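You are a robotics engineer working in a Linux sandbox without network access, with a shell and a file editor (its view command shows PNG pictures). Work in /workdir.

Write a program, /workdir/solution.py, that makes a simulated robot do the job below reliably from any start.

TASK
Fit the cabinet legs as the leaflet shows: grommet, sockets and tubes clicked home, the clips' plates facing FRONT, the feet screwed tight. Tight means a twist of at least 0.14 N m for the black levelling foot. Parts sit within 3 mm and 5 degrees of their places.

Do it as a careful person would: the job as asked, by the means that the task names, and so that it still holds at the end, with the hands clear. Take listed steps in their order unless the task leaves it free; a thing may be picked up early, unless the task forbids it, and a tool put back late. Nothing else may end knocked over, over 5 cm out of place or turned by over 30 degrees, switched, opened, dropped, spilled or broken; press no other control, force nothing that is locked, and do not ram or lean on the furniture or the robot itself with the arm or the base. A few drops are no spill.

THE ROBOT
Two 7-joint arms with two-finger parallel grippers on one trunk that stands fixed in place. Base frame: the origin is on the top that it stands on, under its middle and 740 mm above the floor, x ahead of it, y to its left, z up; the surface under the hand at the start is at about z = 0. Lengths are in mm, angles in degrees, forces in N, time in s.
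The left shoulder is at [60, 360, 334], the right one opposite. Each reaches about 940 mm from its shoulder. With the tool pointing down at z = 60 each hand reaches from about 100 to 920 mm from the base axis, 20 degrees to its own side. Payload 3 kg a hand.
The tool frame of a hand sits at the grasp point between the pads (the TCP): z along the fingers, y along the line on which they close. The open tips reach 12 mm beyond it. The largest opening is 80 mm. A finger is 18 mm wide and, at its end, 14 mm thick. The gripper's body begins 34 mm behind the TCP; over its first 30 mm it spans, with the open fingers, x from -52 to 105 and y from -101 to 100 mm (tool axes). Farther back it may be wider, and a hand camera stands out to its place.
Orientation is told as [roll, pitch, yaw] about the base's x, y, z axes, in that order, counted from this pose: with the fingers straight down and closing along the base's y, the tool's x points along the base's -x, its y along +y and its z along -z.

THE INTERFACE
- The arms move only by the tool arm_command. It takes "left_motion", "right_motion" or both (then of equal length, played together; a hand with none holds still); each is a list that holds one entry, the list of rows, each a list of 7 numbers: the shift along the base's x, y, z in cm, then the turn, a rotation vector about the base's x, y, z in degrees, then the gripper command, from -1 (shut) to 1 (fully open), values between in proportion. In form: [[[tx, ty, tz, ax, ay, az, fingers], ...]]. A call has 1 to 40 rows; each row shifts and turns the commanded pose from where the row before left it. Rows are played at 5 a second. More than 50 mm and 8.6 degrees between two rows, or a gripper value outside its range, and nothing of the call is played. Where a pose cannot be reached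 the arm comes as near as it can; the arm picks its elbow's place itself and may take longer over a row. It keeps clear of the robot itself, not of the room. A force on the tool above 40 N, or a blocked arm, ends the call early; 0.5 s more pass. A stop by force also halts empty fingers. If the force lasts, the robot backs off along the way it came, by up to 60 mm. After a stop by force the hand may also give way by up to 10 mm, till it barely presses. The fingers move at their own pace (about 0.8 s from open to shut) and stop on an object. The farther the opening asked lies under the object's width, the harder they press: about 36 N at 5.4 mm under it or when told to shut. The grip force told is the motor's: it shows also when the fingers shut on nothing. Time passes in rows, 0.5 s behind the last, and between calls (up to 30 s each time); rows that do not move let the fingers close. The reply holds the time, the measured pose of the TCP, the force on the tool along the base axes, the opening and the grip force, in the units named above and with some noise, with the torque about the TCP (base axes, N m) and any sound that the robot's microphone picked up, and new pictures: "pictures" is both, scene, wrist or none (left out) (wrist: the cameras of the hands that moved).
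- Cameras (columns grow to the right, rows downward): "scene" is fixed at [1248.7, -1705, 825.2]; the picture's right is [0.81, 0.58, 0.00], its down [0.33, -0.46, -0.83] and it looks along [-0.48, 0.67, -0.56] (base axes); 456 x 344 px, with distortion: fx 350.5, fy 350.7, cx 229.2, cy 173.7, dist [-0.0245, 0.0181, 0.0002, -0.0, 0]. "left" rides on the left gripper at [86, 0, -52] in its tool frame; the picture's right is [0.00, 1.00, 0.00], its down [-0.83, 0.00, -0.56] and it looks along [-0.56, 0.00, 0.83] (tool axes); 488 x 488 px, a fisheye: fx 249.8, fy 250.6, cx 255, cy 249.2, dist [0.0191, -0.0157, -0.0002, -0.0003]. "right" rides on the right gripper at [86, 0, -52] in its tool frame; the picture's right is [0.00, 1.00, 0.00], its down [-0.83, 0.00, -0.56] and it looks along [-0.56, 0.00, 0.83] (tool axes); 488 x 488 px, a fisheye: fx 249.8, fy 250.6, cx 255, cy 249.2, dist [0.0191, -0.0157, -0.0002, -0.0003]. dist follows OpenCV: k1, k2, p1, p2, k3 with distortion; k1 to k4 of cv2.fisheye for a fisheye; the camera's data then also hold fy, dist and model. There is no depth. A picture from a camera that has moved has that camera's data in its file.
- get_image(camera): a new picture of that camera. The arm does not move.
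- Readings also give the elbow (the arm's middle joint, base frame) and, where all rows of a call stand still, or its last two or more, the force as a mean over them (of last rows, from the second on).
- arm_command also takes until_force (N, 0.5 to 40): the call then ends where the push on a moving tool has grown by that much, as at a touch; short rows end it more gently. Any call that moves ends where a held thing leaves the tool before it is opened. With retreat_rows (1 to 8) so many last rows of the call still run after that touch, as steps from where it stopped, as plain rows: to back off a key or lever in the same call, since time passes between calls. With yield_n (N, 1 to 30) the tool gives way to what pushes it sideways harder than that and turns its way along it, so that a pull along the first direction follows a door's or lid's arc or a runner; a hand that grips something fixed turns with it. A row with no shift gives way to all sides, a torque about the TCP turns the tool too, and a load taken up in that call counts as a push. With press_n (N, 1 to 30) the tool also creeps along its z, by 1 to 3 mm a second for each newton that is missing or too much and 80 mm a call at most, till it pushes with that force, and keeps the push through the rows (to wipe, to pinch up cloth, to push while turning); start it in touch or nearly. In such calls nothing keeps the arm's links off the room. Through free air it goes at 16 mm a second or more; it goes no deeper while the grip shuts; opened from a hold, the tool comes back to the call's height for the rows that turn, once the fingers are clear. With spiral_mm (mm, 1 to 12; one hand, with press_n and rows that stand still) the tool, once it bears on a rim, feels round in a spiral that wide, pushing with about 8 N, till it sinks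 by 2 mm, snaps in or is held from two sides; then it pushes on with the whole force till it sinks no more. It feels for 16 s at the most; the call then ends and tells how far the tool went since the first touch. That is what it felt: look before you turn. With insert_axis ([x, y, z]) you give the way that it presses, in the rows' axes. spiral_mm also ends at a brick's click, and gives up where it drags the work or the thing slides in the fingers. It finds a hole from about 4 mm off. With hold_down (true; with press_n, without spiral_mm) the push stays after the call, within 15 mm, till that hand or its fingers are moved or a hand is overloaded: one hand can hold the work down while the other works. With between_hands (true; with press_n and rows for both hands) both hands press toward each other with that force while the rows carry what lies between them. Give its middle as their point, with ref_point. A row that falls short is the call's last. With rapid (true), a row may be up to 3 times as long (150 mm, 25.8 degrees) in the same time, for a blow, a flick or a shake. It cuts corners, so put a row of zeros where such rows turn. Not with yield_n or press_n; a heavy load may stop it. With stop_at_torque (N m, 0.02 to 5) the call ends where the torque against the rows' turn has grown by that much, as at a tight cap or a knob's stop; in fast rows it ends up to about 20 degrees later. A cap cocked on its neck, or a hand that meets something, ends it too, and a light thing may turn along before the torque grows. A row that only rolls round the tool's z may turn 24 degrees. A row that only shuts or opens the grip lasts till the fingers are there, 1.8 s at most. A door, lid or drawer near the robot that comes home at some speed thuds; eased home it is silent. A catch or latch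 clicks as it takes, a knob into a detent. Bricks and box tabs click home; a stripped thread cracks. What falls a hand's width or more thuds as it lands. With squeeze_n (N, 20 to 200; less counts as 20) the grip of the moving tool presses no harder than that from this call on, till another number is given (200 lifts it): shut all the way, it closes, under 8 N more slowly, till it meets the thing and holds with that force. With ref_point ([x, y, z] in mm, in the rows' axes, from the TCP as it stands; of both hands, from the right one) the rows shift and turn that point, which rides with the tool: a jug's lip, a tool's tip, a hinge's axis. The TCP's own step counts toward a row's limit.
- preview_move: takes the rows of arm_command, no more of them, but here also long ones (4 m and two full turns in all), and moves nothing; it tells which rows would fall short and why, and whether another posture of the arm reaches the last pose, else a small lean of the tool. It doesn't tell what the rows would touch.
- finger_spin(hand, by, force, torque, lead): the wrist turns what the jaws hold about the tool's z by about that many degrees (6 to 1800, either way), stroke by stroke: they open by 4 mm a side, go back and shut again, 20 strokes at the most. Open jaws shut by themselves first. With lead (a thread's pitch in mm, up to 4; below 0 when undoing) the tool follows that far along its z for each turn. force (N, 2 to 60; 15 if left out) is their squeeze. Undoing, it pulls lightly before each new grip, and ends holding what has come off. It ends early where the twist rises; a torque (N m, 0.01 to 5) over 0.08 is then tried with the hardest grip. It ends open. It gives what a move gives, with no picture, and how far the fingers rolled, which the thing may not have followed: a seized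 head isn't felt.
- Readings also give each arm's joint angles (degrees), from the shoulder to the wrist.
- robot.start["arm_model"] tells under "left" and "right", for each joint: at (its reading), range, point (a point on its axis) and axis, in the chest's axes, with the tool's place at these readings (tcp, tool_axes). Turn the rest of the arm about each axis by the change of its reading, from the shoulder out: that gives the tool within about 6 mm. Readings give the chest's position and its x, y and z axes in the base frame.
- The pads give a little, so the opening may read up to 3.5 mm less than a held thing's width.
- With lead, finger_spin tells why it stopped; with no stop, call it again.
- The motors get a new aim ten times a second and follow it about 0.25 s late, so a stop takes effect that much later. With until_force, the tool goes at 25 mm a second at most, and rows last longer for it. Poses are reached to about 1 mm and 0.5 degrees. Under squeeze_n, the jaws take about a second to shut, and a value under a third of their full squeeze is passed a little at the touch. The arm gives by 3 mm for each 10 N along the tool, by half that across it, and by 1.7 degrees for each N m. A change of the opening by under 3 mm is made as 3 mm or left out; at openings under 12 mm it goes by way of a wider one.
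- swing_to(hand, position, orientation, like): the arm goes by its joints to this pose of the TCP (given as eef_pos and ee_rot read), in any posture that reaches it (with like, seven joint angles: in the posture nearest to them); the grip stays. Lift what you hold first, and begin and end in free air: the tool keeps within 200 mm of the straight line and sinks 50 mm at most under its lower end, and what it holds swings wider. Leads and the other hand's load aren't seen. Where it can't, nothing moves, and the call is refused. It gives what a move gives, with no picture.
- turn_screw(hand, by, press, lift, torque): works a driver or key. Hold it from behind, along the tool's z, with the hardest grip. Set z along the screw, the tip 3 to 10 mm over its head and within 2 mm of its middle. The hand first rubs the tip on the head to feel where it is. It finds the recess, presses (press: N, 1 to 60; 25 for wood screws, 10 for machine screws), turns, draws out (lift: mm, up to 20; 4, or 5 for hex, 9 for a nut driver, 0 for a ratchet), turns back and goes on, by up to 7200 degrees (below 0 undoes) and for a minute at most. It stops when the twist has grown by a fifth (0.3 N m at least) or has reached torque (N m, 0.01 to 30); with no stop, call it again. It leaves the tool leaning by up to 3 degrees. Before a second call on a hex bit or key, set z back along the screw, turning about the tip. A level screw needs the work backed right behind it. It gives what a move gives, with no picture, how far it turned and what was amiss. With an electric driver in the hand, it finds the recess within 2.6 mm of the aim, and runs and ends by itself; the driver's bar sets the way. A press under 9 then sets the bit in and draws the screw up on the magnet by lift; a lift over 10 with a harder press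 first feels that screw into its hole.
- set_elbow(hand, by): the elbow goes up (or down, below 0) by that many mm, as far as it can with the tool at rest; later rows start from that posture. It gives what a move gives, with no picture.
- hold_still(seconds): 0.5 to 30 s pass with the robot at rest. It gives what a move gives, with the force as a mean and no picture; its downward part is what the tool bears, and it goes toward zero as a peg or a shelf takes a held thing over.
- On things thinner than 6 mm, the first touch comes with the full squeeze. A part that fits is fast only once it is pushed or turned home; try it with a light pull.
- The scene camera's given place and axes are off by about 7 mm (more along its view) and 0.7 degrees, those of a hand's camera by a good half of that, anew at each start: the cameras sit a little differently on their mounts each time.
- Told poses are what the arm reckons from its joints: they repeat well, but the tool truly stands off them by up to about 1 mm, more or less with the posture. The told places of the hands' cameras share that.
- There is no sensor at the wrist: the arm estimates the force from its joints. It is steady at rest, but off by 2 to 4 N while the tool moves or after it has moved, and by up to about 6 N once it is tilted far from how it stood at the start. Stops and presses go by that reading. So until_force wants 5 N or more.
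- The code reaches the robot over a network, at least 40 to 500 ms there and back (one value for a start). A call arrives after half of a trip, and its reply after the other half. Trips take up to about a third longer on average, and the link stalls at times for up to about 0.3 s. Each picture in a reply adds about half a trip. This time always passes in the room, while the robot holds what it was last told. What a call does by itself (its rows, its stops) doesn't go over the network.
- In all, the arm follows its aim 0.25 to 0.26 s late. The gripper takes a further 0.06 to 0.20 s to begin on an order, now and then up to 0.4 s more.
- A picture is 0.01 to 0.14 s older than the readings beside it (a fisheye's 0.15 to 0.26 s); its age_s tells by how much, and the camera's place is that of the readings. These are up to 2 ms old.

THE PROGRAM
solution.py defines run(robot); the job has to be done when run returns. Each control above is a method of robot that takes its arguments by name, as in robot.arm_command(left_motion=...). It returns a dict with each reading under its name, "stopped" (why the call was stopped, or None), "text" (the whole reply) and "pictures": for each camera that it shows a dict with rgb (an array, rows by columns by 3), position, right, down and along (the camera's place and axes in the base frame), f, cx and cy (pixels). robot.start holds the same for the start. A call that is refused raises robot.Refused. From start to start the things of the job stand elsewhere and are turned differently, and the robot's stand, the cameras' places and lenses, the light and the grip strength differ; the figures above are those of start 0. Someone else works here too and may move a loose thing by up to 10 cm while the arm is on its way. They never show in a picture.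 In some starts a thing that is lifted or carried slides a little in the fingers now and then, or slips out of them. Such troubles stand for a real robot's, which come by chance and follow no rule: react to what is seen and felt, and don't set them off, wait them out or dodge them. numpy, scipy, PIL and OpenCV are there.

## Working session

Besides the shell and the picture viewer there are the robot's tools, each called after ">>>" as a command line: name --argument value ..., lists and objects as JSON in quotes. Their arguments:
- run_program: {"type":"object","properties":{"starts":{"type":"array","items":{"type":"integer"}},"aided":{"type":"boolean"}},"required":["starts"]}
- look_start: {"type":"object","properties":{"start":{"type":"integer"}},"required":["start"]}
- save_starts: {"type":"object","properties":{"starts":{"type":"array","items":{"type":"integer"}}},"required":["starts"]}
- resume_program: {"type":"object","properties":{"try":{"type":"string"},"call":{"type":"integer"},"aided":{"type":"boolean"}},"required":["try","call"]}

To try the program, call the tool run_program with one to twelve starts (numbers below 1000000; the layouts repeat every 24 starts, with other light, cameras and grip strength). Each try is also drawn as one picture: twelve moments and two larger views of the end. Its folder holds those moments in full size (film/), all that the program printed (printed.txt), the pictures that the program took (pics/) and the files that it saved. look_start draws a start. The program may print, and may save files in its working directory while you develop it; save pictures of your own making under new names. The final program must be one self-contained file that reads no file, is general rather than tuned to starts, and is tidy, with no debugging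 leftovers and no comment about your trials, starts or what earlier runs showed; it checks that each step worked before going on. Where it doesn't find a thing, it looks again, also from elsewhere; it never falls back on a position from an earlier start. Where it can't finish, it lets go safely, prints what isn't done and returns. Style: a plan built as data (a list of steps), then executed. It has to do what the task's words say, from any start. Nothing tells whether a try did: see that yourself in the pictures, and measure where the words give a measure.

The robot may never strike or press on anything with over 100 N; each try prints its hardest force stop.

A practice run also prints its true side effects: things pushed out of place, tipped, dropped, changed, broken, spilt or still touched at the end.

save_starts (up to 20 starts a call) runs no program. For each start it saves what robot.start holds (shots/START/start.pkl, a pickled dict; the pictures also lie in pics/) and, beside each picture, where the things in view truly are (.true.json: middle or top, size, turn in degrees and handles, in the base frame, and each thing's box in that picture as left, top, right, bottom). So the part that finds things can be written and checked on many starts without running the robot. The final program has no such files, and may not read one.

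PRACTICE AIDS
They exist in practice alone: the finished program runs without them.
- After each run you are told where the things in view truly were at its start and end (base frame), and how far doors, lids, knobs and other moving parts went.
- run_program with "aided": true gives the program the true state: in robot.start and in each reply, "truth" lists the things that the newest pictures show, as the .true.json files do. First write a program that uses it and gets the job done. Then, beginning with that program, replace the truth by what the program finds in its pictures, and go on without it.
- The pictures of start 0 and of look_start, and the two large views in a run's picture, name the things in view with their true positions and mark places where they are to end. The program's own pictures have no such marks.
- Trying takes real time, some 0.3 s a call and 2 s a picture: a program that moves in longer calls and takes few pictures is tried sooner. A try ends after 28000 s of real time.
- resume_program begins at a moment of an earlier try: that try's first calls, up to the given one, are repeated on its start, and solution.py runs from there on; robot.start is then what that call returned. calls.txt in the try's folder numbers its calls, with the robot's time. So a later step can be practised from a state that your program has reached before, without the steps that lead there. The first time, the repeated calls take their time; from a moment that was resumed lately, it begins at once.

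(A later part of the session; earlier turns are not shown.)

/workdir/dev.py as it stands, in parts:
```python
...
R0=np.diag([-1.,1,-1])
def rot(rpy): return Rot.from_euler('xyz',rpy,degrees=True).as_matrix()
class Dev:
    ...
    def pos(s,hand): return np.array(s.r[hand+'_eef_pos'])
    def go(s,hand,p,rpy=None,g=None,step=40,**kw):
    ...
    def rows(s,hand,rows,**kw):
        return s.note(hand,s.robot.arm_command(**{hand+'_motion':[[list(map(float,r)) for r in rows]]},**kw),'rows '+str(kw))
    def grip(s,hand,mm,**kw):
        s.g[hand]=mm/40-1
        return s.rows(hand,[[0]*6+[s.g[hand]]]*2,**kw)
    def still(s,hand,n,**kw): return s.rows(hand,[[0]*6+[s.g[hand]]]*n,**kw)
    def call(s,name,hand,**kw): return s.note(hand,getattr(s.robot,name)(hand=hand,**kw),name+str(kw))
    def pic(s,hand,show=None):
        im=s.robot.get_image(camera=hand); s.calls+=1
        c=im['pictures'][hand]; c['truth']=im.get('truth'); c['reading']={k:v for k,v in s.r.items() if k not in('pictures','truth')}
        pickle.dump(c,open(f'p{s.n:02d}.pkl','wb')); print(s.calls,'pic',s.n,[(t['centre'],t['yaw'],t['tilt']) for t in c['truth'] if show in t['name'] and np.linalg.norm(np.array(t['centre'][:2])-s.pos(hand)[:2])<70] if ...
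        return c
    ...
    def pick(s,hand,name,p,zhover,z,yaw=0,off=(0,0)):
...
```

View /workdir/v/a.png

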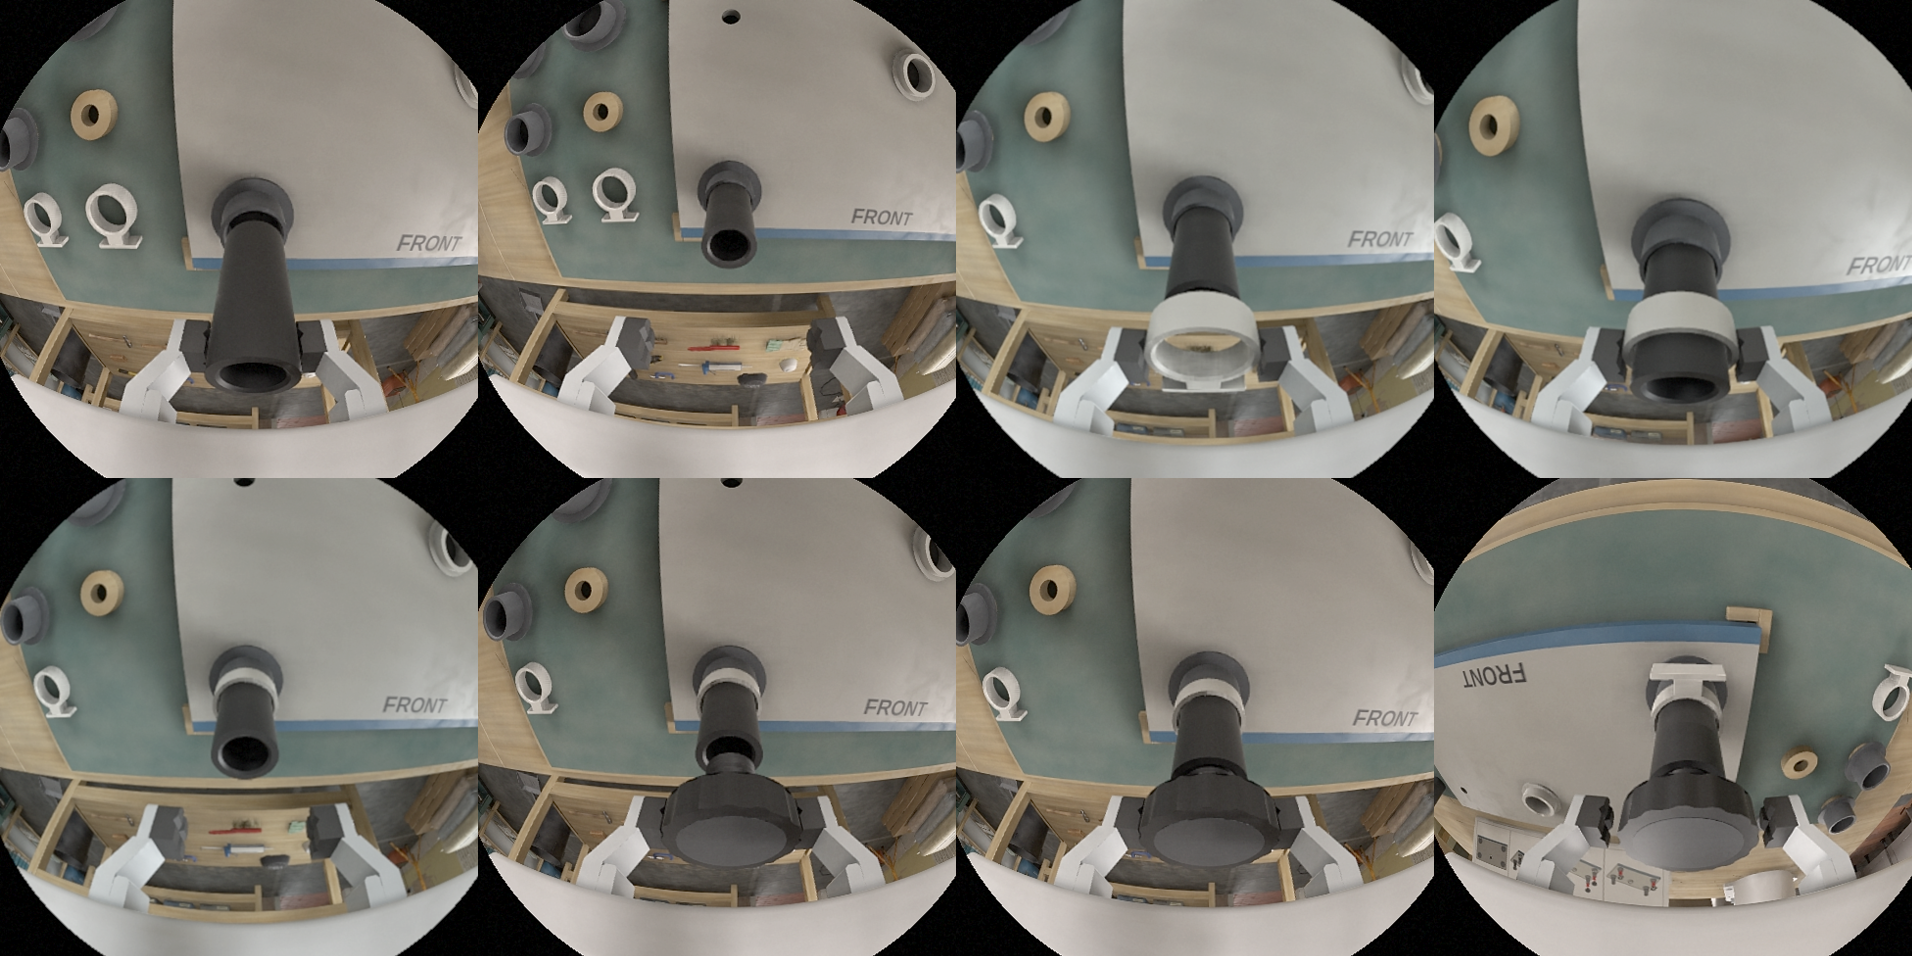

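```bash
cd /workdir; sed -n '50,53p;64,67p' runs/009_start2/calls.txt; cat > solution.py <<'E'
import sys; sys.path.insert(0,'/workdir')
from dev import *
def run(robot):
    d=Dev(robot)
    y0=10
    R,L='right','left'
    H=[562,y0-180]
    d.go(R,[500,-450,250],[0,0,0],g=1)
    d.go(L,[500,300,250],[0,0,0])
    p=d.pick(L,'tube',[450,y0+305],120,85)
    d.go(L,[*p,180],[0,0,0])
    d.go(L,[*H,170],[0,0,0]); d.go(L,[*H,140],[0,0,0])
    d.go(L,[*H,105],[0,0,0],step=3,until_force=6)
    for f in (8,12,16,20,25,30):
        d.still(L,6,press_n=f)
    d.pic(L,'tube')
    d.still(L,3)
    d.grip(L,70)
    d.go(L,[*H,200],[0,0,0]); d.pic(L,'tube')
    d.go(L,[500,300,250],[0,0,0])
    p=d.pick(R,'clip',[566,y0-305],60,27,off=(-6,0))
    d.go(R,[*p,160],[0,0,0])
    d.go(R,[H[0]-.5,H[1],150],[0,0,0]); d.pic(R,'clip')
    for i in range(3):
        d.go(R,[H[0]-.5,H[1],74],[0,0,0],step=3,until_force=8); d.pic(R,'clip')
    d.go(R,d.pos(R)+[0,0,2],[0,0,0])
    d.grip(R,52);  d.pic(R,'clip')
    d.go(R,[*H,170],[0,0,0]); d.pic(R,'clip')
    d.go(R,[500,-450,250],[0,0,0],g=1)
    p=d.pick(L,'foot',[528,322],75,44)
    d.go(L,[*p,190],[0,0,0])
    d.go(L,[*H,190],[0,0,0]); d.go(L,[*H,165],[0,0,0])
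    d.go(L,[*H,130],[0,0,0],step=3,until_force=6); d.pic(L,'foot')
    for i in range(4):
        d.call('finger_spin',L,by=360,lead=3,torque=0.2); d.pic(L,'foot')
E
cat > log.sh <<'E'
#!/bin/bash
cat $(ls -d runs/* | tail -${2:-1} | head -1)/printed.txt | sed 's/ q \[[^]]*\]//' | cut -c1-${1:-260}
E
chmod +x log.sh
```

```text
50 94.8 s arm_command
51 95.1 s get_image
52 98.3 s arm_command
53 102.9 s arm_command
64 123.9 s arm_command
65 124.2 s get_image
66 141.8 s arm_command
67 142.1 s get_image
```

>>> resume_program --try "008_start2" --call 51 --aided true

```text
start 2: the program ran to its end; ended at 312 s after 64 calls; force stops 0; side effects: none; picture: runs/010_start2/film.png
truly, at the start (base frame, mm): white plinth clip middle [566.0, -295.0, 17.0], turned 90.0 degrees; white plinth clip middle [566.0, -390.0, 17.0], turned 90.0 degrees; grey leg socket middle [380.0, -295.0, 29.0], turned 90.0 degrees; black leg tube middle [375.0, 315.0, 53.0], turned 90.0 degrees; black levelling foot middle [528.0, 322.0, 30.0], turned -124.0 degrees; grey leg socket middle [380.0, -390.0, 29.0], turned 90.0 degrees; black leg tube middle [375.0, 400.0, 53.0], turned 90.0 degrees; black levelling foot middle [434.0, 481.0, 20.0], turned -176.0 degrees; grey leg socket middle [475.0, -295.0, 29.0], turned 90.0 degrees; black leg tube middle [450.0, 315.0, 53.0], turned 90.0 degrees; black levelling foot middle [690.0, 302.0, 30.0], turned 58.0 degrees; grey leg socket middle [475.0, -390.0, 29.0], turned 90.0 degrees; black leg tube middle [450.0, 400.0, 53.0], turned 90.0 degrees; black levelling foot middle [645.0, 403.0, 30.0], turned 90.0 degrees; white waste grommet middle [655.0, -340.0, 22.0], turned 90.0 degrees; cabinet bottom panel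 middle [480.0, 10.0, 18.0], turned 90.0 degrees
truly, at the end (base frame, mm): white plinth clip middle [567.0, -170.0, 64.0], turned 79.0 degrees; white plinth clip middle [566.0, -390.0, 17.0], turned 90.0 degrees; grey leg socket middle [380.0, -295.0, 29.0], turned 90.0 degrees; black leg tube middle [375.0, 315.0, 53.0], turned 90.0 degrees; black levelling foot middle [561.0, -169.0, 121.0], turned -123.0 degrees; grey leg socket middle [380.0, -390.0, 29.0], turned 90.0 degrees; black leg tube middle [375.0, 400.0, 53.0], turned 90.0 degrees; black levelling foot middle [434.0, 481.0, 20.0], turned -176.0 degrees; grey leg socket middle [561.0, -170.0, 37.0], turned 77.0 degrees; black leg tube middle [561.0, -170.0, 76.0], turned 77.0 degrees; black levelling foot middle [690.0, 302.0, 30.0], turned 58.0 degrees; grey leg socket middle [475.0, -390.0, 29.0], turned 90.0 degrees; black leg tube middle [450.0, 400.0, 53.0], turned 90.0 degrees; black levelling foot middle [645.0, 403.0, 30.0], turned 90.0 degrees; white waste grommet middle [420.0, 10.0, 28.0], turned 90.0 degrees; joinery job board middle [515.0, 10.0, 10.0], turned 90.0 degrees
0.0 q [6, -11, -18, 143, -4, 47, -8]  
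46 go 182.4 l [527.2, 322.1, 135.1] [-0.1, -0.1, -0.1] F [0.1, -1.2, 2.0] M [0.32, -0.08, 0.09] gap 79.9 0.0 q [-39, 10, 42, 143, -13, 30, 14]  
47 go 184.2 l [528.2, 321.9, 74.5] [-0.1, -0.1, -0.1] F [1.3, -1.5, 0.5] M [0.25, 0.14, 0.21] gap 79.9 0.1 q [-33, 21, 33, 142, -29, 23, 25]  
48 pic 12 [([528.0, 322.0, 30.0], -124.0, 0)]
49 go 186.9 l [528.7, 322.0, 44.3] [0.2, 0.2, -0.1] F [-0.1, -1.3, 1.3] M [0.37, -0.16, 0.34] gap 79.9 0.1 q [-28, 26, 27, 140, -35, 21, 30]  
50 rows {} 189.1 l [528.7, 322.1, 44.4] [0.2, 0.2, -0.1] F [-0.1, -1.3, 1.5] M [0.38, -0.16, 0.34] gap 52.9 36.9 q [-28, 26, 27, 140, -35, 21, 30]  
51 pic 13 [([528.0, 322.0, 30.0], -124.0, 0)]
52 go 191.8 l [528.1, 321.6, 189.9] [0.1, -0.2, 0.3] F [-1.0, -0.1, 0.7] M [0.02, -0.29, -0.13] gap 52.9 36.9 q [-41, 0, 46, 143, 0, 38, 5]  
53 go 195.8 l [561.8, -170.0, 190.0] [0.0, 0.1, -0.1] F [-0.8, 0.2, 0.0] M [0.32, 0.03, 0.13] gap 52.9 37.4 q [18, 48, 40, 78, -32, 65, 62]  
54 go 197.4 l [562.5, -170.2, 164.9] [0.0, 0.1, -0.1] F [0.1, -0.7, -0.1] M [0.18, 0.07, 0.05] gap 52.9 37.0 q [18, 51, 40, 78, -34, 63, 63]  
55 go 200.1 l [562.3, -170.2, 143.7] [0.1, 0.1, -0.1] F [-0.4, -1.0, 0.7] M [0.24, -0.06, 0.04] gap 52.9 36.9 q [19, 52, 39, 79, -35, 61, 63] the force on the tool changed by as much as was asked 
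56 pic 14 [([561.0, -170.0, 129.0], -124.0, 0)]
57 finger_spin{'by': 360, 'lead': 3, 'torque': 0.2} 219.6 l [561.4, -169.5, 140.7] [0.8, 0.2, -180.0] F [-0.1, -0.1, 1.6] M [0.05, 0.06, 0.08] gap 67.0 0.1 q [14, 55, 46, 80, -42, 62, -113]  ['fingers rolled: 360.0', 'strokes: 3']
58 pic 15 [([561.0, -170.0, 126.0], -124.0, 0)]
59 finger_spin{'by': 360, 'lead': 3, 'torque': 0.2} 248.2 l [561.0, -169.5, 137.5] [1.2, 0.5, 179.7] F [-1.4, -0.9, 0.9] M [0.09, -0.22, -0.12] gap 67.0 0.1 q [18, 52, 39, 81, -35, 58, -116]  ['fingers rolled: 360.0', 'strokes: 3']
60 pic 16 [([561.0, -170.0, 124.0], -124.0, 1)]
61 finger_spin{'by': 360, 'lead': 3, 'torque': 0.2} 276.8 l [560.3, -167.9, 135.4] [1.2, -0.1, -180.0] F [0.6, -0.7, 1.4] M [0.16, 0.02, 0.16] gap 67.0 0.1 q [20, 51, 36, 81, -31, 57, -118]  ['fingers rolled: 360.0', 'strokes: 3']
62 pic 17 [([561.0, -168.0, 121.0], -124.0, 1)]
63 finger_spin{'by': 360, 'lead': 3, 'torque': 0.2} 311.1 l [560.9, -168.1, 135.2] [1.1, -0.1, -179.7] F [0.9, -0.6, 0.8] M [0.26, 0.06, 0.11] gap 67.0 0.0 q [21, 50, 34, 81, -30, 57, -118]  ['fingers rolled: 360.0', 'strokes: 3']
64 pic 18 [([561.0, -169.0, 121.0], -123.0, 1)]
```

```bash
cd /workdir; ./log.sh | sed -n '12,22p;32,42p'
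```

```text
12 go 123.6 l [562.2, -170.4, 108.6] [0.0, 0.0, 0.0] F [0.3, -0.5, 3.0] M [0.15, 0.16, 0.4] gap 36.0 37.3 the force on the tool changed by as much as was asked 
13 rows {'press_n': 8} 125.7 l [562.6, -170.6, 108.2] [-0.1, 0.3, 0.0] F [0.2, 0.2, 8.2] M [0.1, 0.23, 0.3] gap 36.0 37.5  
14 rows {'press_n': 12} 127.7 l [562.7, -170.9, 108.1] [0.0, 0.3, 0.0] F [-0.5, 0.8, 11.7] M [0.17, 0.29, 0.3] gap 36.0 36.7  
15 rows {'press_n': 16} 129.7 l [563.2, -171.4, 108.2] [0.1, 0.4, 0.1] F [-1.2, 1.7, 15.2] M [0.22, 0.37, 0.28] gap 36.0 36.6  
16 rows {'press_n': 20} 131.7 l [563.2, -171.2, 107.9] [0.0, 0.2, 0.0] F [-1.4, 1.6, 18.7] M [0.25, 0.33, 0.27] gap 36.0 37.0  
17 rows {'press_n': 25} 133.8 l [563.1, -171.1, 106.7] [0.2, 0.2, 0.0] F [-5.7, 6.5, 25.4] M [0.39, 0.35, 0.24] gap 36.0 37.0  ['heard: snap']
18 rows {'press_n': 30} 135.8 l [563.2, -171.2, 106.6] [0.2, 0.1, 0.0] F [-7.8, 8.1, 30.3] M [0.42, 0.3, 0.16] gap 36.0 36.7  
19 pic 2 [([562.0, -171.0, 75.0], 90.0, 1)]
20 rows {} 137.7 l [563.2, -171.3, 106.6] [0.2, 0.0, 0.0] F [-7.5, 7.9, 30.5] M [0.41, 0.22, 0.17] gap 36.0 37.0  
21 rows {} 140.2 l [562.8, -171.0, 106.6] [0.0, -0.3, 0.0] F [0.3, -0.1, 1.1] M [0.12, 0.06, 0.07] gap 69.8 0.1  
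22 go 142.2 l [561.3, -168.5, 184.6] [0.1, 0.4, 0.0] F [-0.9, -0.2, 0.1] M [0.0, -0.09, -0.11] gap 69.8 0.1  
32 go 160.9 r [561.9, -169.8, 150.1] [0.4, -0.1, -0.1] F [-1.6, -1.2, -2.3] M [-0.08, -0.16, 0.09] gap 44.6 36.8  
33 pic 6 [([568.0, -170.0, 140.0], 90.0, 1)]
34 go 165.6 r [562.3, -169.9, 107.4] [-0.1, 0.1, -0.1] F [2.6, 1.1, -1.1] M [-0.27, 0.39, 0.07] gap 44.6 37.4 the force on the tool changed by as much as was asked 
35 pic 7 [([568.0, -170.0, 97.0], 90.0, 4)]
36 go 169.0 r [561.8, -170.0, 85.2] [-0.1, 0.1, -0.1] F [0.1, -0.5, 2.3] M [-0.07, 0.2, 0.11] gap 44.6 36.9 the force on the tool changed by as much as was asked 
37 pic 8 [([568.0, -170.0, 75.0], 90.0, 4)]
38 go 170.8 r [561.6, -170.0, 85.2] [-0.1, 0.0, -0.1] F [0.2, 1.4, 1.1] M [-0.21, 0.11, 0.01] gap 44.6 37.0 the force on the tool changed by as much as was asked 
39 pic 9 [([568.0, -170.0, 75.0], 90.0, 4)]
40 go 173.0 r [561.6, -169.8, 87.4] [0.0, 0.0, 0.4] F [1.2, 0.8, -0.8] M [-0.13, 0.27, -0.07] gap 44.6 36.7  
41 rows {} 174.4 r [561.0, -168.9, 87.3] [0.0, 0.0, 0.4] F [-0.3, 0.5, -0.3] M [-0.1, 0.1, -0.03] gap 51.8 0.0  
42 pic 10 [([567.0, -170.0, 63.0], 92.0, 0)]
```

```bash
cd /workdir; python3 - <<'E'
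from mont import *
r='010_start2'
for i in range(5,19):
    c=L(r,i)
    print(i,[(t['name'].split()[-1],t['centre'],t['yaw'],t['tilt']) for t in c['truth'] if np.hypot(t['centre'][0]-562,t['centre'][1]+170)<20])
print(L(r,18)['reading']['text'])
print(L(r,18)['truth'][0])
E
python3 mont.py 010_start2 4 0.98 7 8 15 18
```

```text
5 [('socket', [562.0, -170.0, 36.0], 90.0, 1), ('tube', [562.0, -171.0, 75.0], 90.0, 1)]
6 [('clip', [568.0, -170.0, 140.0], 90.0, 1), ('socket', [562.0, -170.0, 36.0], 90.0, 1), ('tube', [562.0, -171.0, 75.0], 90.0, 1)]
7 [('clip', [568.0, -170.0, 97.0], 90.0, 4), ('socket', [562.0, -170.0, 36.0], 90.0, 1), ('tube', [562.0, -171.0, 75.0], 90.0, 1)]
8 [('clip', [568.0, -170.0, 75.0], 90.0, 4), ('socket', [562.0, -170.0, 36.0], 90.0, 0), ('tube', [562.0, -170.0, 75.0], 90.0, 0)]
9 [('clip', [568.0, -170.0, 75.0], 90.0, 4), ('socket', [562.0, -170.0, 36.0], 90.0, 0), ('tube', [562.0, -170.0, 75.0], 90.0, 0)]
10 [('clip', [567.0, -170.0, 63.0], 92.0, 0), ('socket', [561.0, -170.0, 36.0], 90.0, 0), ('tube', [562.0, -170.0, 75.0], 90.0, 0)]
11 [('clip', [567.0, -170.0, 63.0], 92.0, 0), ('socket', [561.0, -170.0, 36.0], 90.0, 0), ('tube', [562.0, -170.0, 75.0], 90.0, 0)]
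12 [('clip', [567.0, -170.0, 63.0], 92.0, 0), ('socket', [561.0, -170.0, 36.0], 90.0, 0), ('tube', [562.0, -170.0, 75.0], 90.0, 0)]
13 [('clip', [567.0, -170.0, 63.0], 92.0, 0), ('socket', [561.0, -170.0, 36.0], 90.0, 0), ('tube', [562.0, -170.0, 75.0], 90.0, 0)]
14 [('clip', [567.0, -170.0, 63.0], 92.0, 0), ('foot', [561.0, -170.0, 129.0], -124.0, 0), ('socket', [561.0, -171.0, 36.0], 90.0, 0), ('tube', [561.0, -170.0, 75.0], 90.0, 0)]
15 [('clip', [567.0, -170.0, 63.0], 91.0, 0), ('foot', [561.0, -170.0, 126.0], -124.0, 0), ('socket', [561.0, -170.0, 36.0], 90.0, 0), ('tube', [561.0, -170.0, 75.0], 89.0, 0)]
16 [('clip', [567.0, -170.0, 63.0], 90.0, 1), ('foot', [561.0, -170.0, 124.0], -124.0, 1), ('socket', [561.0, -170.0, 36.0], 89.0, 1), ('tube', [561.0, -170.0, 75.0], 89.0, 1)]
17 [('clip', [567.0, -171.0, 64.0], 76.0, 1), ('foot', [561.0, -168.0, 121.0], -124.0, 1), ('socket', [561.0, -170.0, 37.0], 74.0, 1), ('tube', [561.0, -169.0, 76.0], 74.0, 1)]
18 [('clip', [567.0, -170.0, 64.0], 79.0, 1), ('foot', [561.0, -169.0, 121.0], -123.0, 1), ('socket', [561.0, -170.0, 37.0], 77.0, 1), ('tube', [561.0, -170.0, 76.0], 77.0, 1)]
time: 311.1
left_eef_pos: [560.9, -168.1, 135.2]
left_ee_rot: [1.1, -0.1, -179.7]
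left_contact_force: [0.9, -0.6, 0.8]
left_mean force: [0.92, -0.63, 1.18]
left_moment: [0.26, 0.06, 0.11]
left_finger_gap: 67.0
left_grasp_force: 0.0
left_joint angles: [21.3, 50.1, 33.7, 81.1, -29.5, 57.0, -118.4]
left_elbow: [309.9, 213.1, 483.9]
right_eef_pos: [500.3, -449.7, 250.5]
right_ee_rot: [0.0, -0.1, -0.1]
right_contact_force: [0.1, -0.7, 0.0]
right_mean force: [-0.04, -0.63, -0.05]
right_moment: [0.01, 0.16, 0.09]
right_finger_gap: 79.6
right_grasp_force: 0.1
right_joint angles: [6.3, -10.8, -17.8, 143.4, -4.5, 46.9, -8.0]
right_elbow: [80.0, -383.1, 658.9]
chest position: [0.2, 0.1, 333.9]
chest axes: [[1.0, 0.0, 0.0], [0.0, 1.0, 0.0], [0.0, 0.0, 1.0]]
fingers rolled: 360.0
strokes: 3
{'name': 'white plinth clip', 'centre': [567.0, -170.0, 64.0], 'size': [46.0, 58.0, 16.0], 'yaw': 79.0, 'tilt': 1, 'foot_top_z': [55.0, 72.0]}
```

View /workdir/v/a.png

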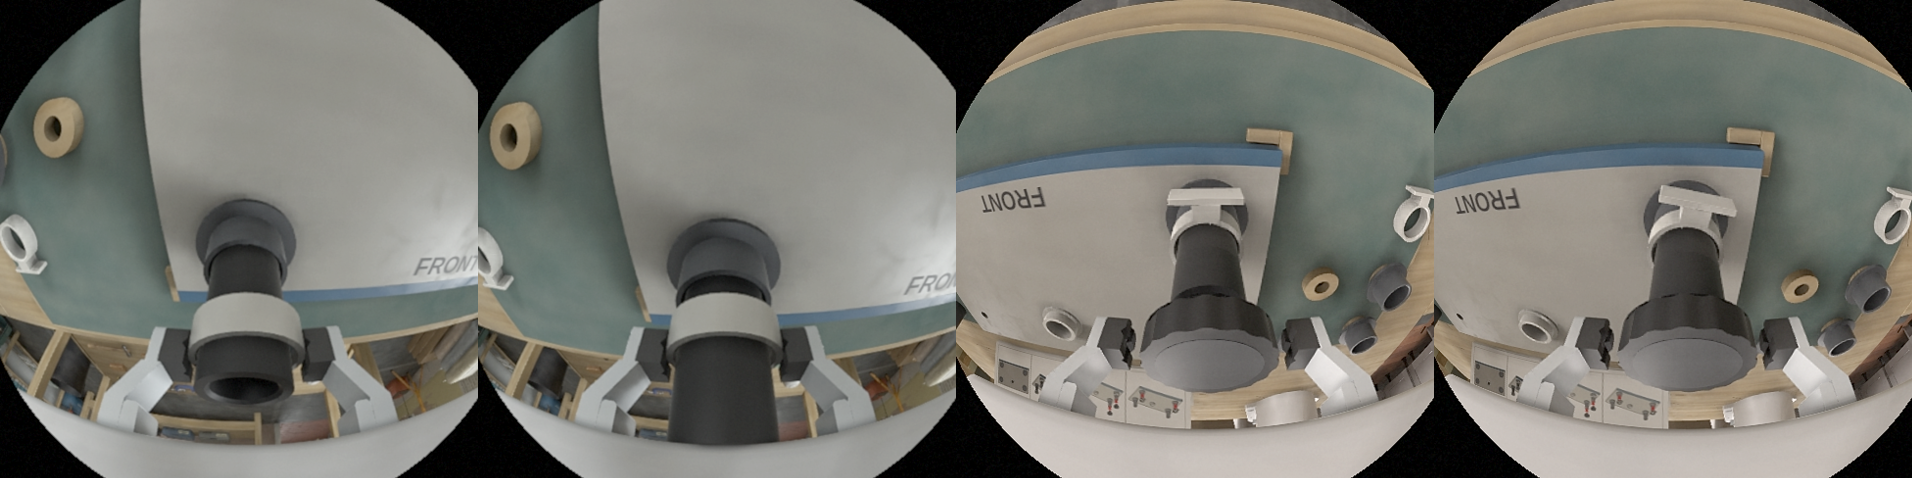

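```bash
cd /workdir; cat >> dev.py <<'E'
    def leg(s,H,rad=25):
        print('      ',[(t['name'].split()[-1],t['centre'],t['yaw'],t['tilt']) for t in s.r.get('truth',[]) if np.hypot(t['centre'][0]-H[0],t['centre'][1]-H[1])<rad])
E
cat > solution.py <<'E'
import sys; sys.path.insert(0,'/workdir')
from dev import *
def run(robot):
    d=Dev(robot)
    y0=10
    R,L='right','left'
    H=[562,y0-180]
    d.g[L]=0.8
    d.go(L,[561,-170,137],[0,0,-150]); d.leg(H)
    d.grip(L,0); d.leg(H)
    print(d.r['text'])
    for i in range(30):
        d.rows(L,[[0,0,0,0,0,-5,-1]]*3,press_n=25 if i>2 else 3); d.leg(H)
        if i==16: break
    d.pic(L,'foot')
E
sed -n '110,114p' runs/010_start2/calls.txt
```

```text
110 248.2 s finger_spin
111 248.6 s get_image
112 276.8 s finger_spin
113 277.2 s get_image
114 311.1 s finger_spin
```

>>> resume_program --try "010_start2" --call 111 --aided true

```text
start 2: the program ran to its end; ended at 275 s after 20 calls; force stops 0; side effects: lg foot0 is still touched; picture: runs/011_start2/film.png
truly, at the start (base frame, mm): white plinth clip middle [566.0, -295.0, 17.0], turned 90.0 degrees; white plinth clip middle [566.0, -390.0, 17.0], turned 90.0 degrees; grey leg socket middle [380.0, -295.0, 29.0], turned 90.0 degrees; black leg tube middle [375.0, 315.0, 53.0], turned 90.0 degrees; black levelling foot middle [528.0, 322.0, 30.0], turned -124.0 degrees; grey leg socket middle [380.0, -390.0, 29.0], turned 90.0 degrees; black leg tube middle [375.0, 400.0, 53.0], turned 90.0 degrees; black levelling foot middle [434.0, 481.0, 20.0], turned -176.0 degrees; grey leg socket middle [475.0, -295.0, 29.0], turned 90.0 degrees; black leg tube middle [450.0, 315.0, 53.0], turned 90.0 degrees; black levelling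 foot middle [690.0, 302.0, 30.0], turned 58.0 degrees; grey leg socket middle [475.0, -390.0, 29.0], turned 90.0 degrees; black leg tube middle [450.0, 400.0, 53.0], turned 90.0 degrees; black levelling foot middle [645.0, 403.0, 30.0], turned 90.0 degrees; white waste grommet middle [655.0, -340.0, 22.0], turned 90.0 degrees; cabinet bottom panel middle [480.0, 10.0, 18.0], turned 90.0 degrees
truly, at the end (base frame, mm): white plinth clip middle [567.0, -170.0, 63.0], turned 90.0 degrees; white plinth clip middle [567.0, -390.0, 17.0], turned 90.0 degrees; grey leg socket middle [380.0, -295.0, 29.0], turned 90.0 degrees; black levelling foot middle [561.0, -172.0, 122.0], turned 101.0 degrees; grey leg socket middle [380.0, -390.0, 29.0], turned 90.0 degrees; black levelling foot middle [434.0, 481.0, 20.0], turned -176.0 degrees; grey leg socket middle [561.0, -171.0, 36.0], turned 89.0 degrees; black leg tube middle [561.0, -171.0, 75.0], turned 88.0 degrees; black levelling foot middle [690.0, 302.0, 30.0], turned 58.0 degrees; grey leg socket middle [475.0, -390.0, 29.0], turned 90.0 degrees; black leg tube middle [450.0, 400.0, 53.0], turned 90.0 degrees; black levelling foot middle [645.0, 403.0, 30.0], turned 90.0 degrees; white waste grommet middle [420.0, 10.0, 28.0], turned 90.0 degrees; joinery job board middle [515.0, 10.0, 10.0], turned 90.0 degrees; cabinet bottom panel middle [480.0, 10.0, 18.0], turned 90.0 degrees; green work shorts middle [540.0, -744.0, 33.0], its own corners (two of the hem, then the upper outer ends) [[592.0, -753.0, 1.0], [587.0, -635.0, 1.0], [478.0, -621.0, 3.0], [452.0, -771.0, 3.0]], the middle of its top edge [523.0, -666.0, 1.0], 18% lying open
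s_n': 25} 270.2 l [561.4, -171.1, 135.3] [-0.2, 0.5, 74.1] F [-1.9, 3.8, 22.5] M [0.23, 0.1, 0.12] gap 53.6 37.0 q [1, 84, 85, 76, -83, 86, -209]  ['left hand out of reach, approached as far as the arm can: row 1 (row 1: joint 7 at its end (1 is at the shoulder); short by 0.0 mm and 5.0 degrees)']
       [('clip', [567.0, -170.0, 63.0], 90.0, 0), ('foot', [561.0, -172.0, 122.0], 101.0, 1), ('socket', [561.0, -171.0, 36.0], 89.0, 0), ('tube', [561.0, -171.0, 75.0], 88.0, 1)]
16 rows {'press_n': 25} 271.3 l [561.5, -171.1, 135.3] [-0.2, 0.5, 74.2] F [-1.8, 3.8, 22.4] M [0.23, 0.09, 0.14] gap 53.6 36.8 q [1, 84, 85, 76, -83, 86, -209]  ['left hand out of reach, approached as far as the arm can: row 1 (row 1: joint 7 at its end (1 is at the shoulder); short by 0.0 mm and 5.0 degrees)']
       [('clip', [567.0, -170.0, 63.0], 90.0, 0), ('foot', [561.0, -172.0, 122.0], 101.0, 1), ('socket', [561.0, -171.0, 36.0], 89.0, 0), ('tube', [561.0, -171.0, 75.0], 88.0, 1)]
17 rows {'press_n': 25} 272.3 l [561.5, -171.1, 135.3] [-0.2, 0.5, 74.2] F [-1.8, 3.8, 22.4] M [0.2, 0.08, 0.12] gap 53.6 36.9 q [1, 84, 85, 76, -83, 86, -209]  ['left hand out of reach, approached as far as the arm can: row 1 (row 1: joint 7 at its end (1 is at the shoulder); short by 0.0 mm and 5.0 degrees)']
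       [('clip', [567.0, -170.0, 63.0], 90.0, 0), ('foot', [561.0, -172.0, 122.0], 101.0, 1), ('socket', [561.0, -171.0, 36.0], 89.0, 0), ('tube', [561.0, -171.0, 75.0], 88.0, 1)]
18 rows {'press_n': 25} 273.3 l [561.5, -171.1, 135.3] [-0.2, 0.5, 74.2] F [-1.8, 3.7, 22.4] M [0.22, 0.09, 0.12] gap 53.6 37.0 q [1, 84, 85, 76, -83, 86, -209]  ['left hand out of reach, approached as far as the arm can: row 1 (row 1: joint 7 at its end (1 is at the shoulder); short by 0.0 mm and 5.0 degrees)']
       [('clip', [567.0, -170.0, 63.0], 90.0, 0), ('foot', [561.0, -172.0, 122.0], 101.0, 1), ('socket', [561.0, -171.0, 36.0], 89.0, 0), ('tube', [561.0, -171.0, 75.0], 88.0, 1)]
19 rows {'press_n': 25} 274.3 l [561.5, -171.1, 135.3] [-0.2, 0.5, 74.2] F [-1.8, 3.6, 22.5] M [0.21, 0.08, 0.14] gap 53.6 37.2 q [1, 84, 85, 76, -83, 86, -209]  ['left hand out of reach, approached as far as the arm can: row 1 (row 1: joint 7 at its end (1 is at the shoulder); short by 0.0 mm and 5.0 degrees)']
       [('clip', [567.0, -170.0, 63.0], 90.0, 0), ('foot', [561.0, -172.0, 122.0], 101.0, 1), ('socket', [561.0, -171.0, 36.0], 89.0, 0), ('tube', [561.0, -171.0, 75.0], 88.0, 1)]
20 pic 0 [([561.0, -172.0, 122.0], 101.0, 1)]
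```

```bash
cd /workdir; cat > solution.py <<'E'
import sys; sys.path.insert(0,'/workdir')
from dev import *
def run(robot):
    d=Dev(robot)
    y0=10
    R,L='right','left'
    H=[562,y0-180]
    d.g[L]=0.8
    d.note=lambda hand,r,tag='':(setattr(d,'r',r),r)[1]
    def show(tag):
        T={t['name'].split()[-1]:t for t in d.r['truth'] if np.hypot(t['centre'][0]-H[0],t['centre'][1]-H[1])<25}
        print(tag,d.r['left_eef_pos'][2],d.r['left_ee_rot'][2],'F',d.r['left_contact_force'],'Mz',d.r['left_moment'][2],{k:(v['centre'][2],v['yaw']) for k,v in T.items()},d.r['stopped'] or '',[l for l in d.r['text'].split('\n') if 'heard' in l or 'reach' in l])
    def wind(a):
        d.grip(L,70); d.rows(L,[[0,0,0,0,0,a/12,d.g[L]]]*12); d.grip(L,0); show('wound')
    d.rows(L,[[0,0,0,0,0,20,0.8]]*11)
    d.go(L,[561,-170,137],[0,0,40])
    d.grip(L,0); show('grip')
    for i in range(4):
        d.rows(L,[[0,0,0,0,0,-10,-1]]*5,press_n=5); show('5N')
    wind(200)
    for i in range(20):
        d.rows(L,[[0,0,0,0,0,-5,-1]]*2,press_n=25); show('25N')
    d.pic(L,'foot')
E
```

```text
(no output)
```

>>> resume_program --try "010_start2" --call 111 --aided true

```text
start 2: the program ran to its end; ended at 295 s after 31 calls; force stops 0; side effects: lg foot0 is still touched; picture: runs/012_start2/film.png
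truly, at the start (base frame, mm): white plinth clip middle [566.0, -295.0, 17.0], turned 90.0 degrees; white plinth clip middle [566.0, -390.0, 17.0], turned 90.0 degrees; grey leg socket middle [380.0, -295.0, 29.0], turned 90.0 degrees; black leg tube middle [375.0, 315.0, 53.0], turned 90.0 degrees; black levelling foot middle [528.0, 322.0, 30.0], turned -124.0 degrees; grey leg socket middle [380.0, -390.0, 29.0], turned 90.0 degrees; black leg tube middle [375.0, 400.0, 53.0], turned 90.0 degrees; black levelling foot middle [434.0, 481.0, 20.0], turned -176.0 degrees; grey leg socket middle [475.0, -295.0, 29.0], turned 90.0 degrees; black leg tube middle [450.0, 315.0, 53.0], turned 90.0 degrees; black levelling foot middle [690.0, 302.0, 30.0], turned 58.0 degrees; grey leg socket middle [475.0, -390.0, 29.0], turned 90.0 degrees; black leg tube middle [450.0, 400.0, 53.0], turned 90.0 degrees; black levelling foot middle [645.0, 403.0, 30.0], turned 90.0 degrees; white waste grommet middle [655.0, -340.0, 22.0], turned 90.0 degrees; cabinet bottom panel middle [480.0, 10.0, 18.0], turned 90.0 degrees
truly, at the end (base frame, mm): white plinth clip middle [566.0, -174.0, 63.0], turned 52.0 degrees; white plinth clip middle [567.0, -390.0, 17.0], turned 90.0 degrees; grey leg socket middle [381.0, -295.0, 29.0], turned 90.0 degrees; black levelling foot middle [562.0, -171.0, 120.0], turned -164.0 degrees; grey leg socket middle [381.0, -390.0, 29.0], turned 90.0 degrees; black leg tube middle [375.0, 400.0, 53.0], turned 90.0 degrees; black levelling foot middle [434.0, 481.0, 20.0], turned -176.0 degrees; grey leg socket middle [561.0, -171.0, 36.0], turned 50.0 degrees; black leg tube middle [562.0, -171.0, 75.0], turned 50.0 degrees; black levelling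 foot middle [690.0, 302.0, 30.0], turned 58.0 degrees; grey leg socket middle [476.0, -390.0, 29.0], turned 90.0 degrees; black leg tube middle [450.0, 400.0, 53.0], turned 90.0 degrees; black levelling foot middle [645.0, 403.0, 30.0], turned 90.0 degrees; white waste grommet middle [420.0, 10.0, 28.0], turned 90.0 degrees; joinery job board middle [515.0, 10.0, 10.0], turned 90.0 degrees; cabinet bottom panel middle [480.0, 9.0, 18.0], turned 90.0 degrees
et': (36.0, 88.0), 'tube': (75.0, 88.0)}  []
25N 131.8 -0.2 F [-3.7, 5.4, 23.9] Mz 0.08 {'clip': (63.0, 90.0), 'foot': (121.0, -4.0), 'socket': (36.0, 88.0), 'tube': (75.0, 88.0)}  []
25N 131.9 -10.0 F [-5.3, 3.8, 24.1] Mz -0.05 {'clip': (63.0, 90.0), 'foot': (121.0, -14.0), 'socket': (36.0, 88.0), 'tube': (75.0, 88.0)}  []
25N 131.8 -20.0 F [-4.3, 5.5, 24.6] Mz -0.04 {'clip': (63.0, 90.0), 'foot': (121.0, -24.0), 'socket': (36.0, 88.0), 'tube': (75.0, 88.0)}  []
25N 131.5 -30.1 F [-5.4, 6.0, 24.5] Mz 0.07 {'clip': (63.0, 90.0), 'foot': (121.0, -34.0), 'socket': (36.0, 88.0), 'tube': (75.0, 88.0)}  []
25N 131.4 -40.0 F [-2.9, 3.4, 25.5] Mz 0.3 {'clip': (63.0, 90.0), 'foot': (121.0, -44.0), 'socket': (36.0, 88.0), 'tube': (75.0, 88.0)}  []
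25N 131.3 -50.2 F [-6.0, 3.1, 26.1] Mz 0.19 {'clip': (63.0, 90.0), 'foot': (121.0, -54.0), 'socket': (36.0, 88.0), 'tube': (75.0, 88.0)}  []
25N 131.2 -60.2 F [-6.6, 3.1, 26.1] Mz 0.14 {'clip': (63.0, 90.0), 'foot': (121.0, -64.0), 'socket': (36.0, 88.0), 'tube': (75.0, 88.0)}  []
25N 131.2 -70.2 F [-4.8, 0.6, 23.6] Mz 0.03 {'clip': (63.0, 90.0), 'foot': (121.0, -74.0), 'socket': (36.0, 88.0), 'tube': (75.0, 88.0)}  []
25N 131.1 -80.2 F [-5.1, 1.9, 23.7] Mz 0.13 {'clip': (63.0, 90.0), 'foot': (121.0, -84.0), 'socket': (36.0, 88.0), 'tube': (75.0, 88.0)}  []
25N 131.0 -89.9 F [-5.6, 1.5, 22.6] Mz 0.06 {'clip': (63.0, 89.0), 'foot': (120.0, -94.0), 'socket': (36.0, 88.0), 'tube': (75.0, 88.0)}  []
25N 130.9 -99.8 F [-6.5, 4.7, 25.7] Mz 0.18 {'clip': (63.0, 89.0), 'foot': (120.0, -104.0), 'socket': (36.0, 88.0), 'tube': (75.0, 87.0)}  []
25N 130.7 -109.9 F [-4.4, 4.0, 24.0] Mz 0.25 {'clip': (63.0, 89.0), 'foot': (120.0, -114.0), 'socket': (36.0, 88.0), 'tube': (75.0, 87.0)}  []
25N 130.6 -119.7 F [-5.7, 4.0, 23.6] Mz 0.34 {'clip': (63.0, 89.0), 'foot': (120.0, -124.0), 'socket': (36.0, 87.0), 'tube': (75.0, 87.0)}  []
25N 130.5 -129.6 F [-6.3, 5.3, 23.8] Mz 0.36 {'clip': (63.0, 82.0), 'foot': (120.0, -134.0), 'socket': (36.0, 80.0), 'tube': (75.0, 80.0)}  []
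25N 130.6 -139.5 F [-6.9, 5.6, 24.6] Mz 0.28 {'clip': (63.0, 72.0), 'foot': (120.0, -144.0), 'socket': (36.0, 71.0), 'tube': (75.0, 70.0)}  []
25N 130.6 -149.6 F [-5.7, 4.4, 26.6] Mz 0.25 {'clip': (63.0, 62.0), 'foot': (120.0, -154.0), 'socket': (36.0, 61.0), 'tube': (75.0, 60.0)}  []
25N 130.6 -159.6 F [-5.3, 5.8, 24.8] Mz 0.34 {'clip': (63.0, 52.0), 'foot': (120.0, -164.0), 'socket': (36.0, 50.0), 'tube': (75.0, 50.0)}  []
1 pic 0 [([562.0, -171.0, 120.0], -164.0, 0)]
```

```bash
cd /workdir; ./log.sh | head -14
```

```text
grip 137.4 39.7 F [-0.9, 0.0, 1.7] Mz 0.21 {'clip': (63.0, 90.0), 'foot': (124.0, -124.0), 'socket': (36.0, 89.0), 'tube': (75.0, 89.0)}  []
5N 136.9 -10.5 F [-0.6, 1.1, 4.1] Mz -0.04 {'clip': (63.0, 90.0), 'foot': (123.0, -174.0), 'socket': (36.0, 89.0), 'tube': (75.0, 88.0)}  []
5N 136.5 -60.6 F [-2.3, 1.1, 4.9] Mz 0.1 {'clip': (63.0, 90.0), 'foot': (123.0, 136.0), 'socket': (36.0, 89.0), 'tube': (75.0, 88.0)}  []
5N 135.8 -110.6 F [-1.2, 1.0, 5.0] Mz 0.23 {'clip': (63.0, 90.0), 'foot': (122.0, 86.0), 'socket': (36.0, 89.0), 'tube': (75.0, 88.0)}  []
5N 135.4 -160.5 F [-0.9, 0.7, 6.8] Mz 0.07 {'clip': (63.0, 90.0), 'foot': (122.0, 36.0), 'socket': (36.0, 89.0), 'tube': (75.0, 88.0)}  []
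wound 132.5 39.7 F [-0.7, -0.2, 1.4] Mz 0.22 {'clip': (63.0, 90.0), 'foot': (122.0, 36.0), 'socket': (36.0, 89.0), 'tube': (75.0, 88.0)}  []
25N 132.3 30.1 F [-4.1, 4.1, 18.2] Mz 0.16 {'clip': (63.0, 90.0), 'foot': (122.0, 26.0), 'socket': (36.0, 89.0), 'tube': (75.0, 88.0)}  []
25N 132.1 19.7 F [-5.5, 6.7, 25.9] Mz 0.29 {'clip': (63.0, 90.0), 'foot': (121.0, 16.0), 'socket': (36.0, 88.0), 'tube': (75.0, 88.0)}  []
25N 132.0 10.0 F [-4.7, 5.2, 25.1] Mz 0.2 {'clip': (63.0, 90.0), 'foot': (121.0, 6.0), 'socket': (36.0, 88.0), 'tube': (75.0, 88.0)}  []
25N 131.8 -0.2 F [-3.7, 5.4, 23.9] Mz 0.08 {'clip': (63.0, 90.0), 'foot': (121.0, -4.0), 'socket': (36.0, 88.0), 'tube': (75.0, 88.0)}  []
25N 131.9 -10.0 F [-5.3, 3.8, 24.1] Mz -0.05 {'clip': (63.0, 90.0), 'foot': (121.0, -14.0), 'socket': (36.0, 88.0), 'tube': (75.0, 88.0)}  []
25N 131.8 -20.0 F [-4.3, 5.5, 24.6] Mz -0.04 {'clip': (63.0, 90.0), 'foot': (121.0, -24.0), 'socket': (36.0, 88.0), 'tube': (75.0, 88.0)}  []
25N 131.5 -30.1 F [-5.4, 6.0, 24.5] Mz 0.07 {'clip': (63.0, 90.0), 'foot': (121.0, -34.0), 'socket': (36.0, 88.0), 'tube': (75.0, 88.0)}  []
25N 131.4 -40.0 F [-2.9, 3.4, 25.5] Mz 0.3 {'clip': (63.0, 90.0), 'foot': (121.0, -44.0), 'socket': (36.0, 88.0), 'tube': (75.0, 88.0)}  []
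```

```bash
cd /workdir; cat > solution.py <<'E'
import sys; sys.path.insert(0,'/workdir')
from dev import *
def run(robot):
    d=Dev(robot)
    d.note=lambda hand,r,tag='':(setattr(d,'r',r),r,print([l for l in r['text'].split('\n') if 'reach' in l],r['stopped']) if r['stopped'] or 'reach' in r['text'] else 0)[1]
    import io,contextlib
    def pic(h):
        with contextlib.redirect_stdout(io.StringIO()): return d.pic(h)
    yaw={'left':0,'right':0}
    def view(h,P,dist,ya,pitch):
        R=rot([0,pitch,ya])@R0
        dirn=R@np.array([-np.sin(np.radians(14)),0,np.cos(np.radians(14))])
        p=np.array(P)-dist*dirn-R@np.array([86,0,-52])
        if abs(ya-yaw[h])>150: d.go(h,(p+d.pos(h))/2,[0,0,(ya+yaw[h])/2])
        yaw[h]=ya
        d.go(h,p,[0,pitch,ya]); return pic(h)
    d.go('left',[450,560,320],[0,0,0])
    c=view('right',[480,0,27],380,0,10)
    y0=[t['centre'][1] for t in c['truth'] if 'panel' in t['name'] or 'board' in t['name']][0]
    for h,s in (('right',-1),('left',1)):
        if s>0: view(h,[480,y0+60,27],360,0,10)
        view(h,[480,y0+s*80,27],200,s*30,0)
        view(h,[480,y0+s*40,27],230,-s*80,-15)
        view(h,[470,y0+s*40,27],220,-s*160,5)
        view(h,[520,y0+s*370,20],300,-s*150,10)
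        view(h,[540,y0+s*370,20],290,-s*70,-5)
        view(h,[430,y0+s*360,20],270,0,5)
        view(h,[610,y0+s*370,20],270,0,10)
        d.go(h,[450,s*560,320],[0,0,0]); yaw[h]=0
    T=[t for t in d.r['truth'] if 'leaflet' in t['name']]
    print(y0,T)
E
```

```text
(no output)
```

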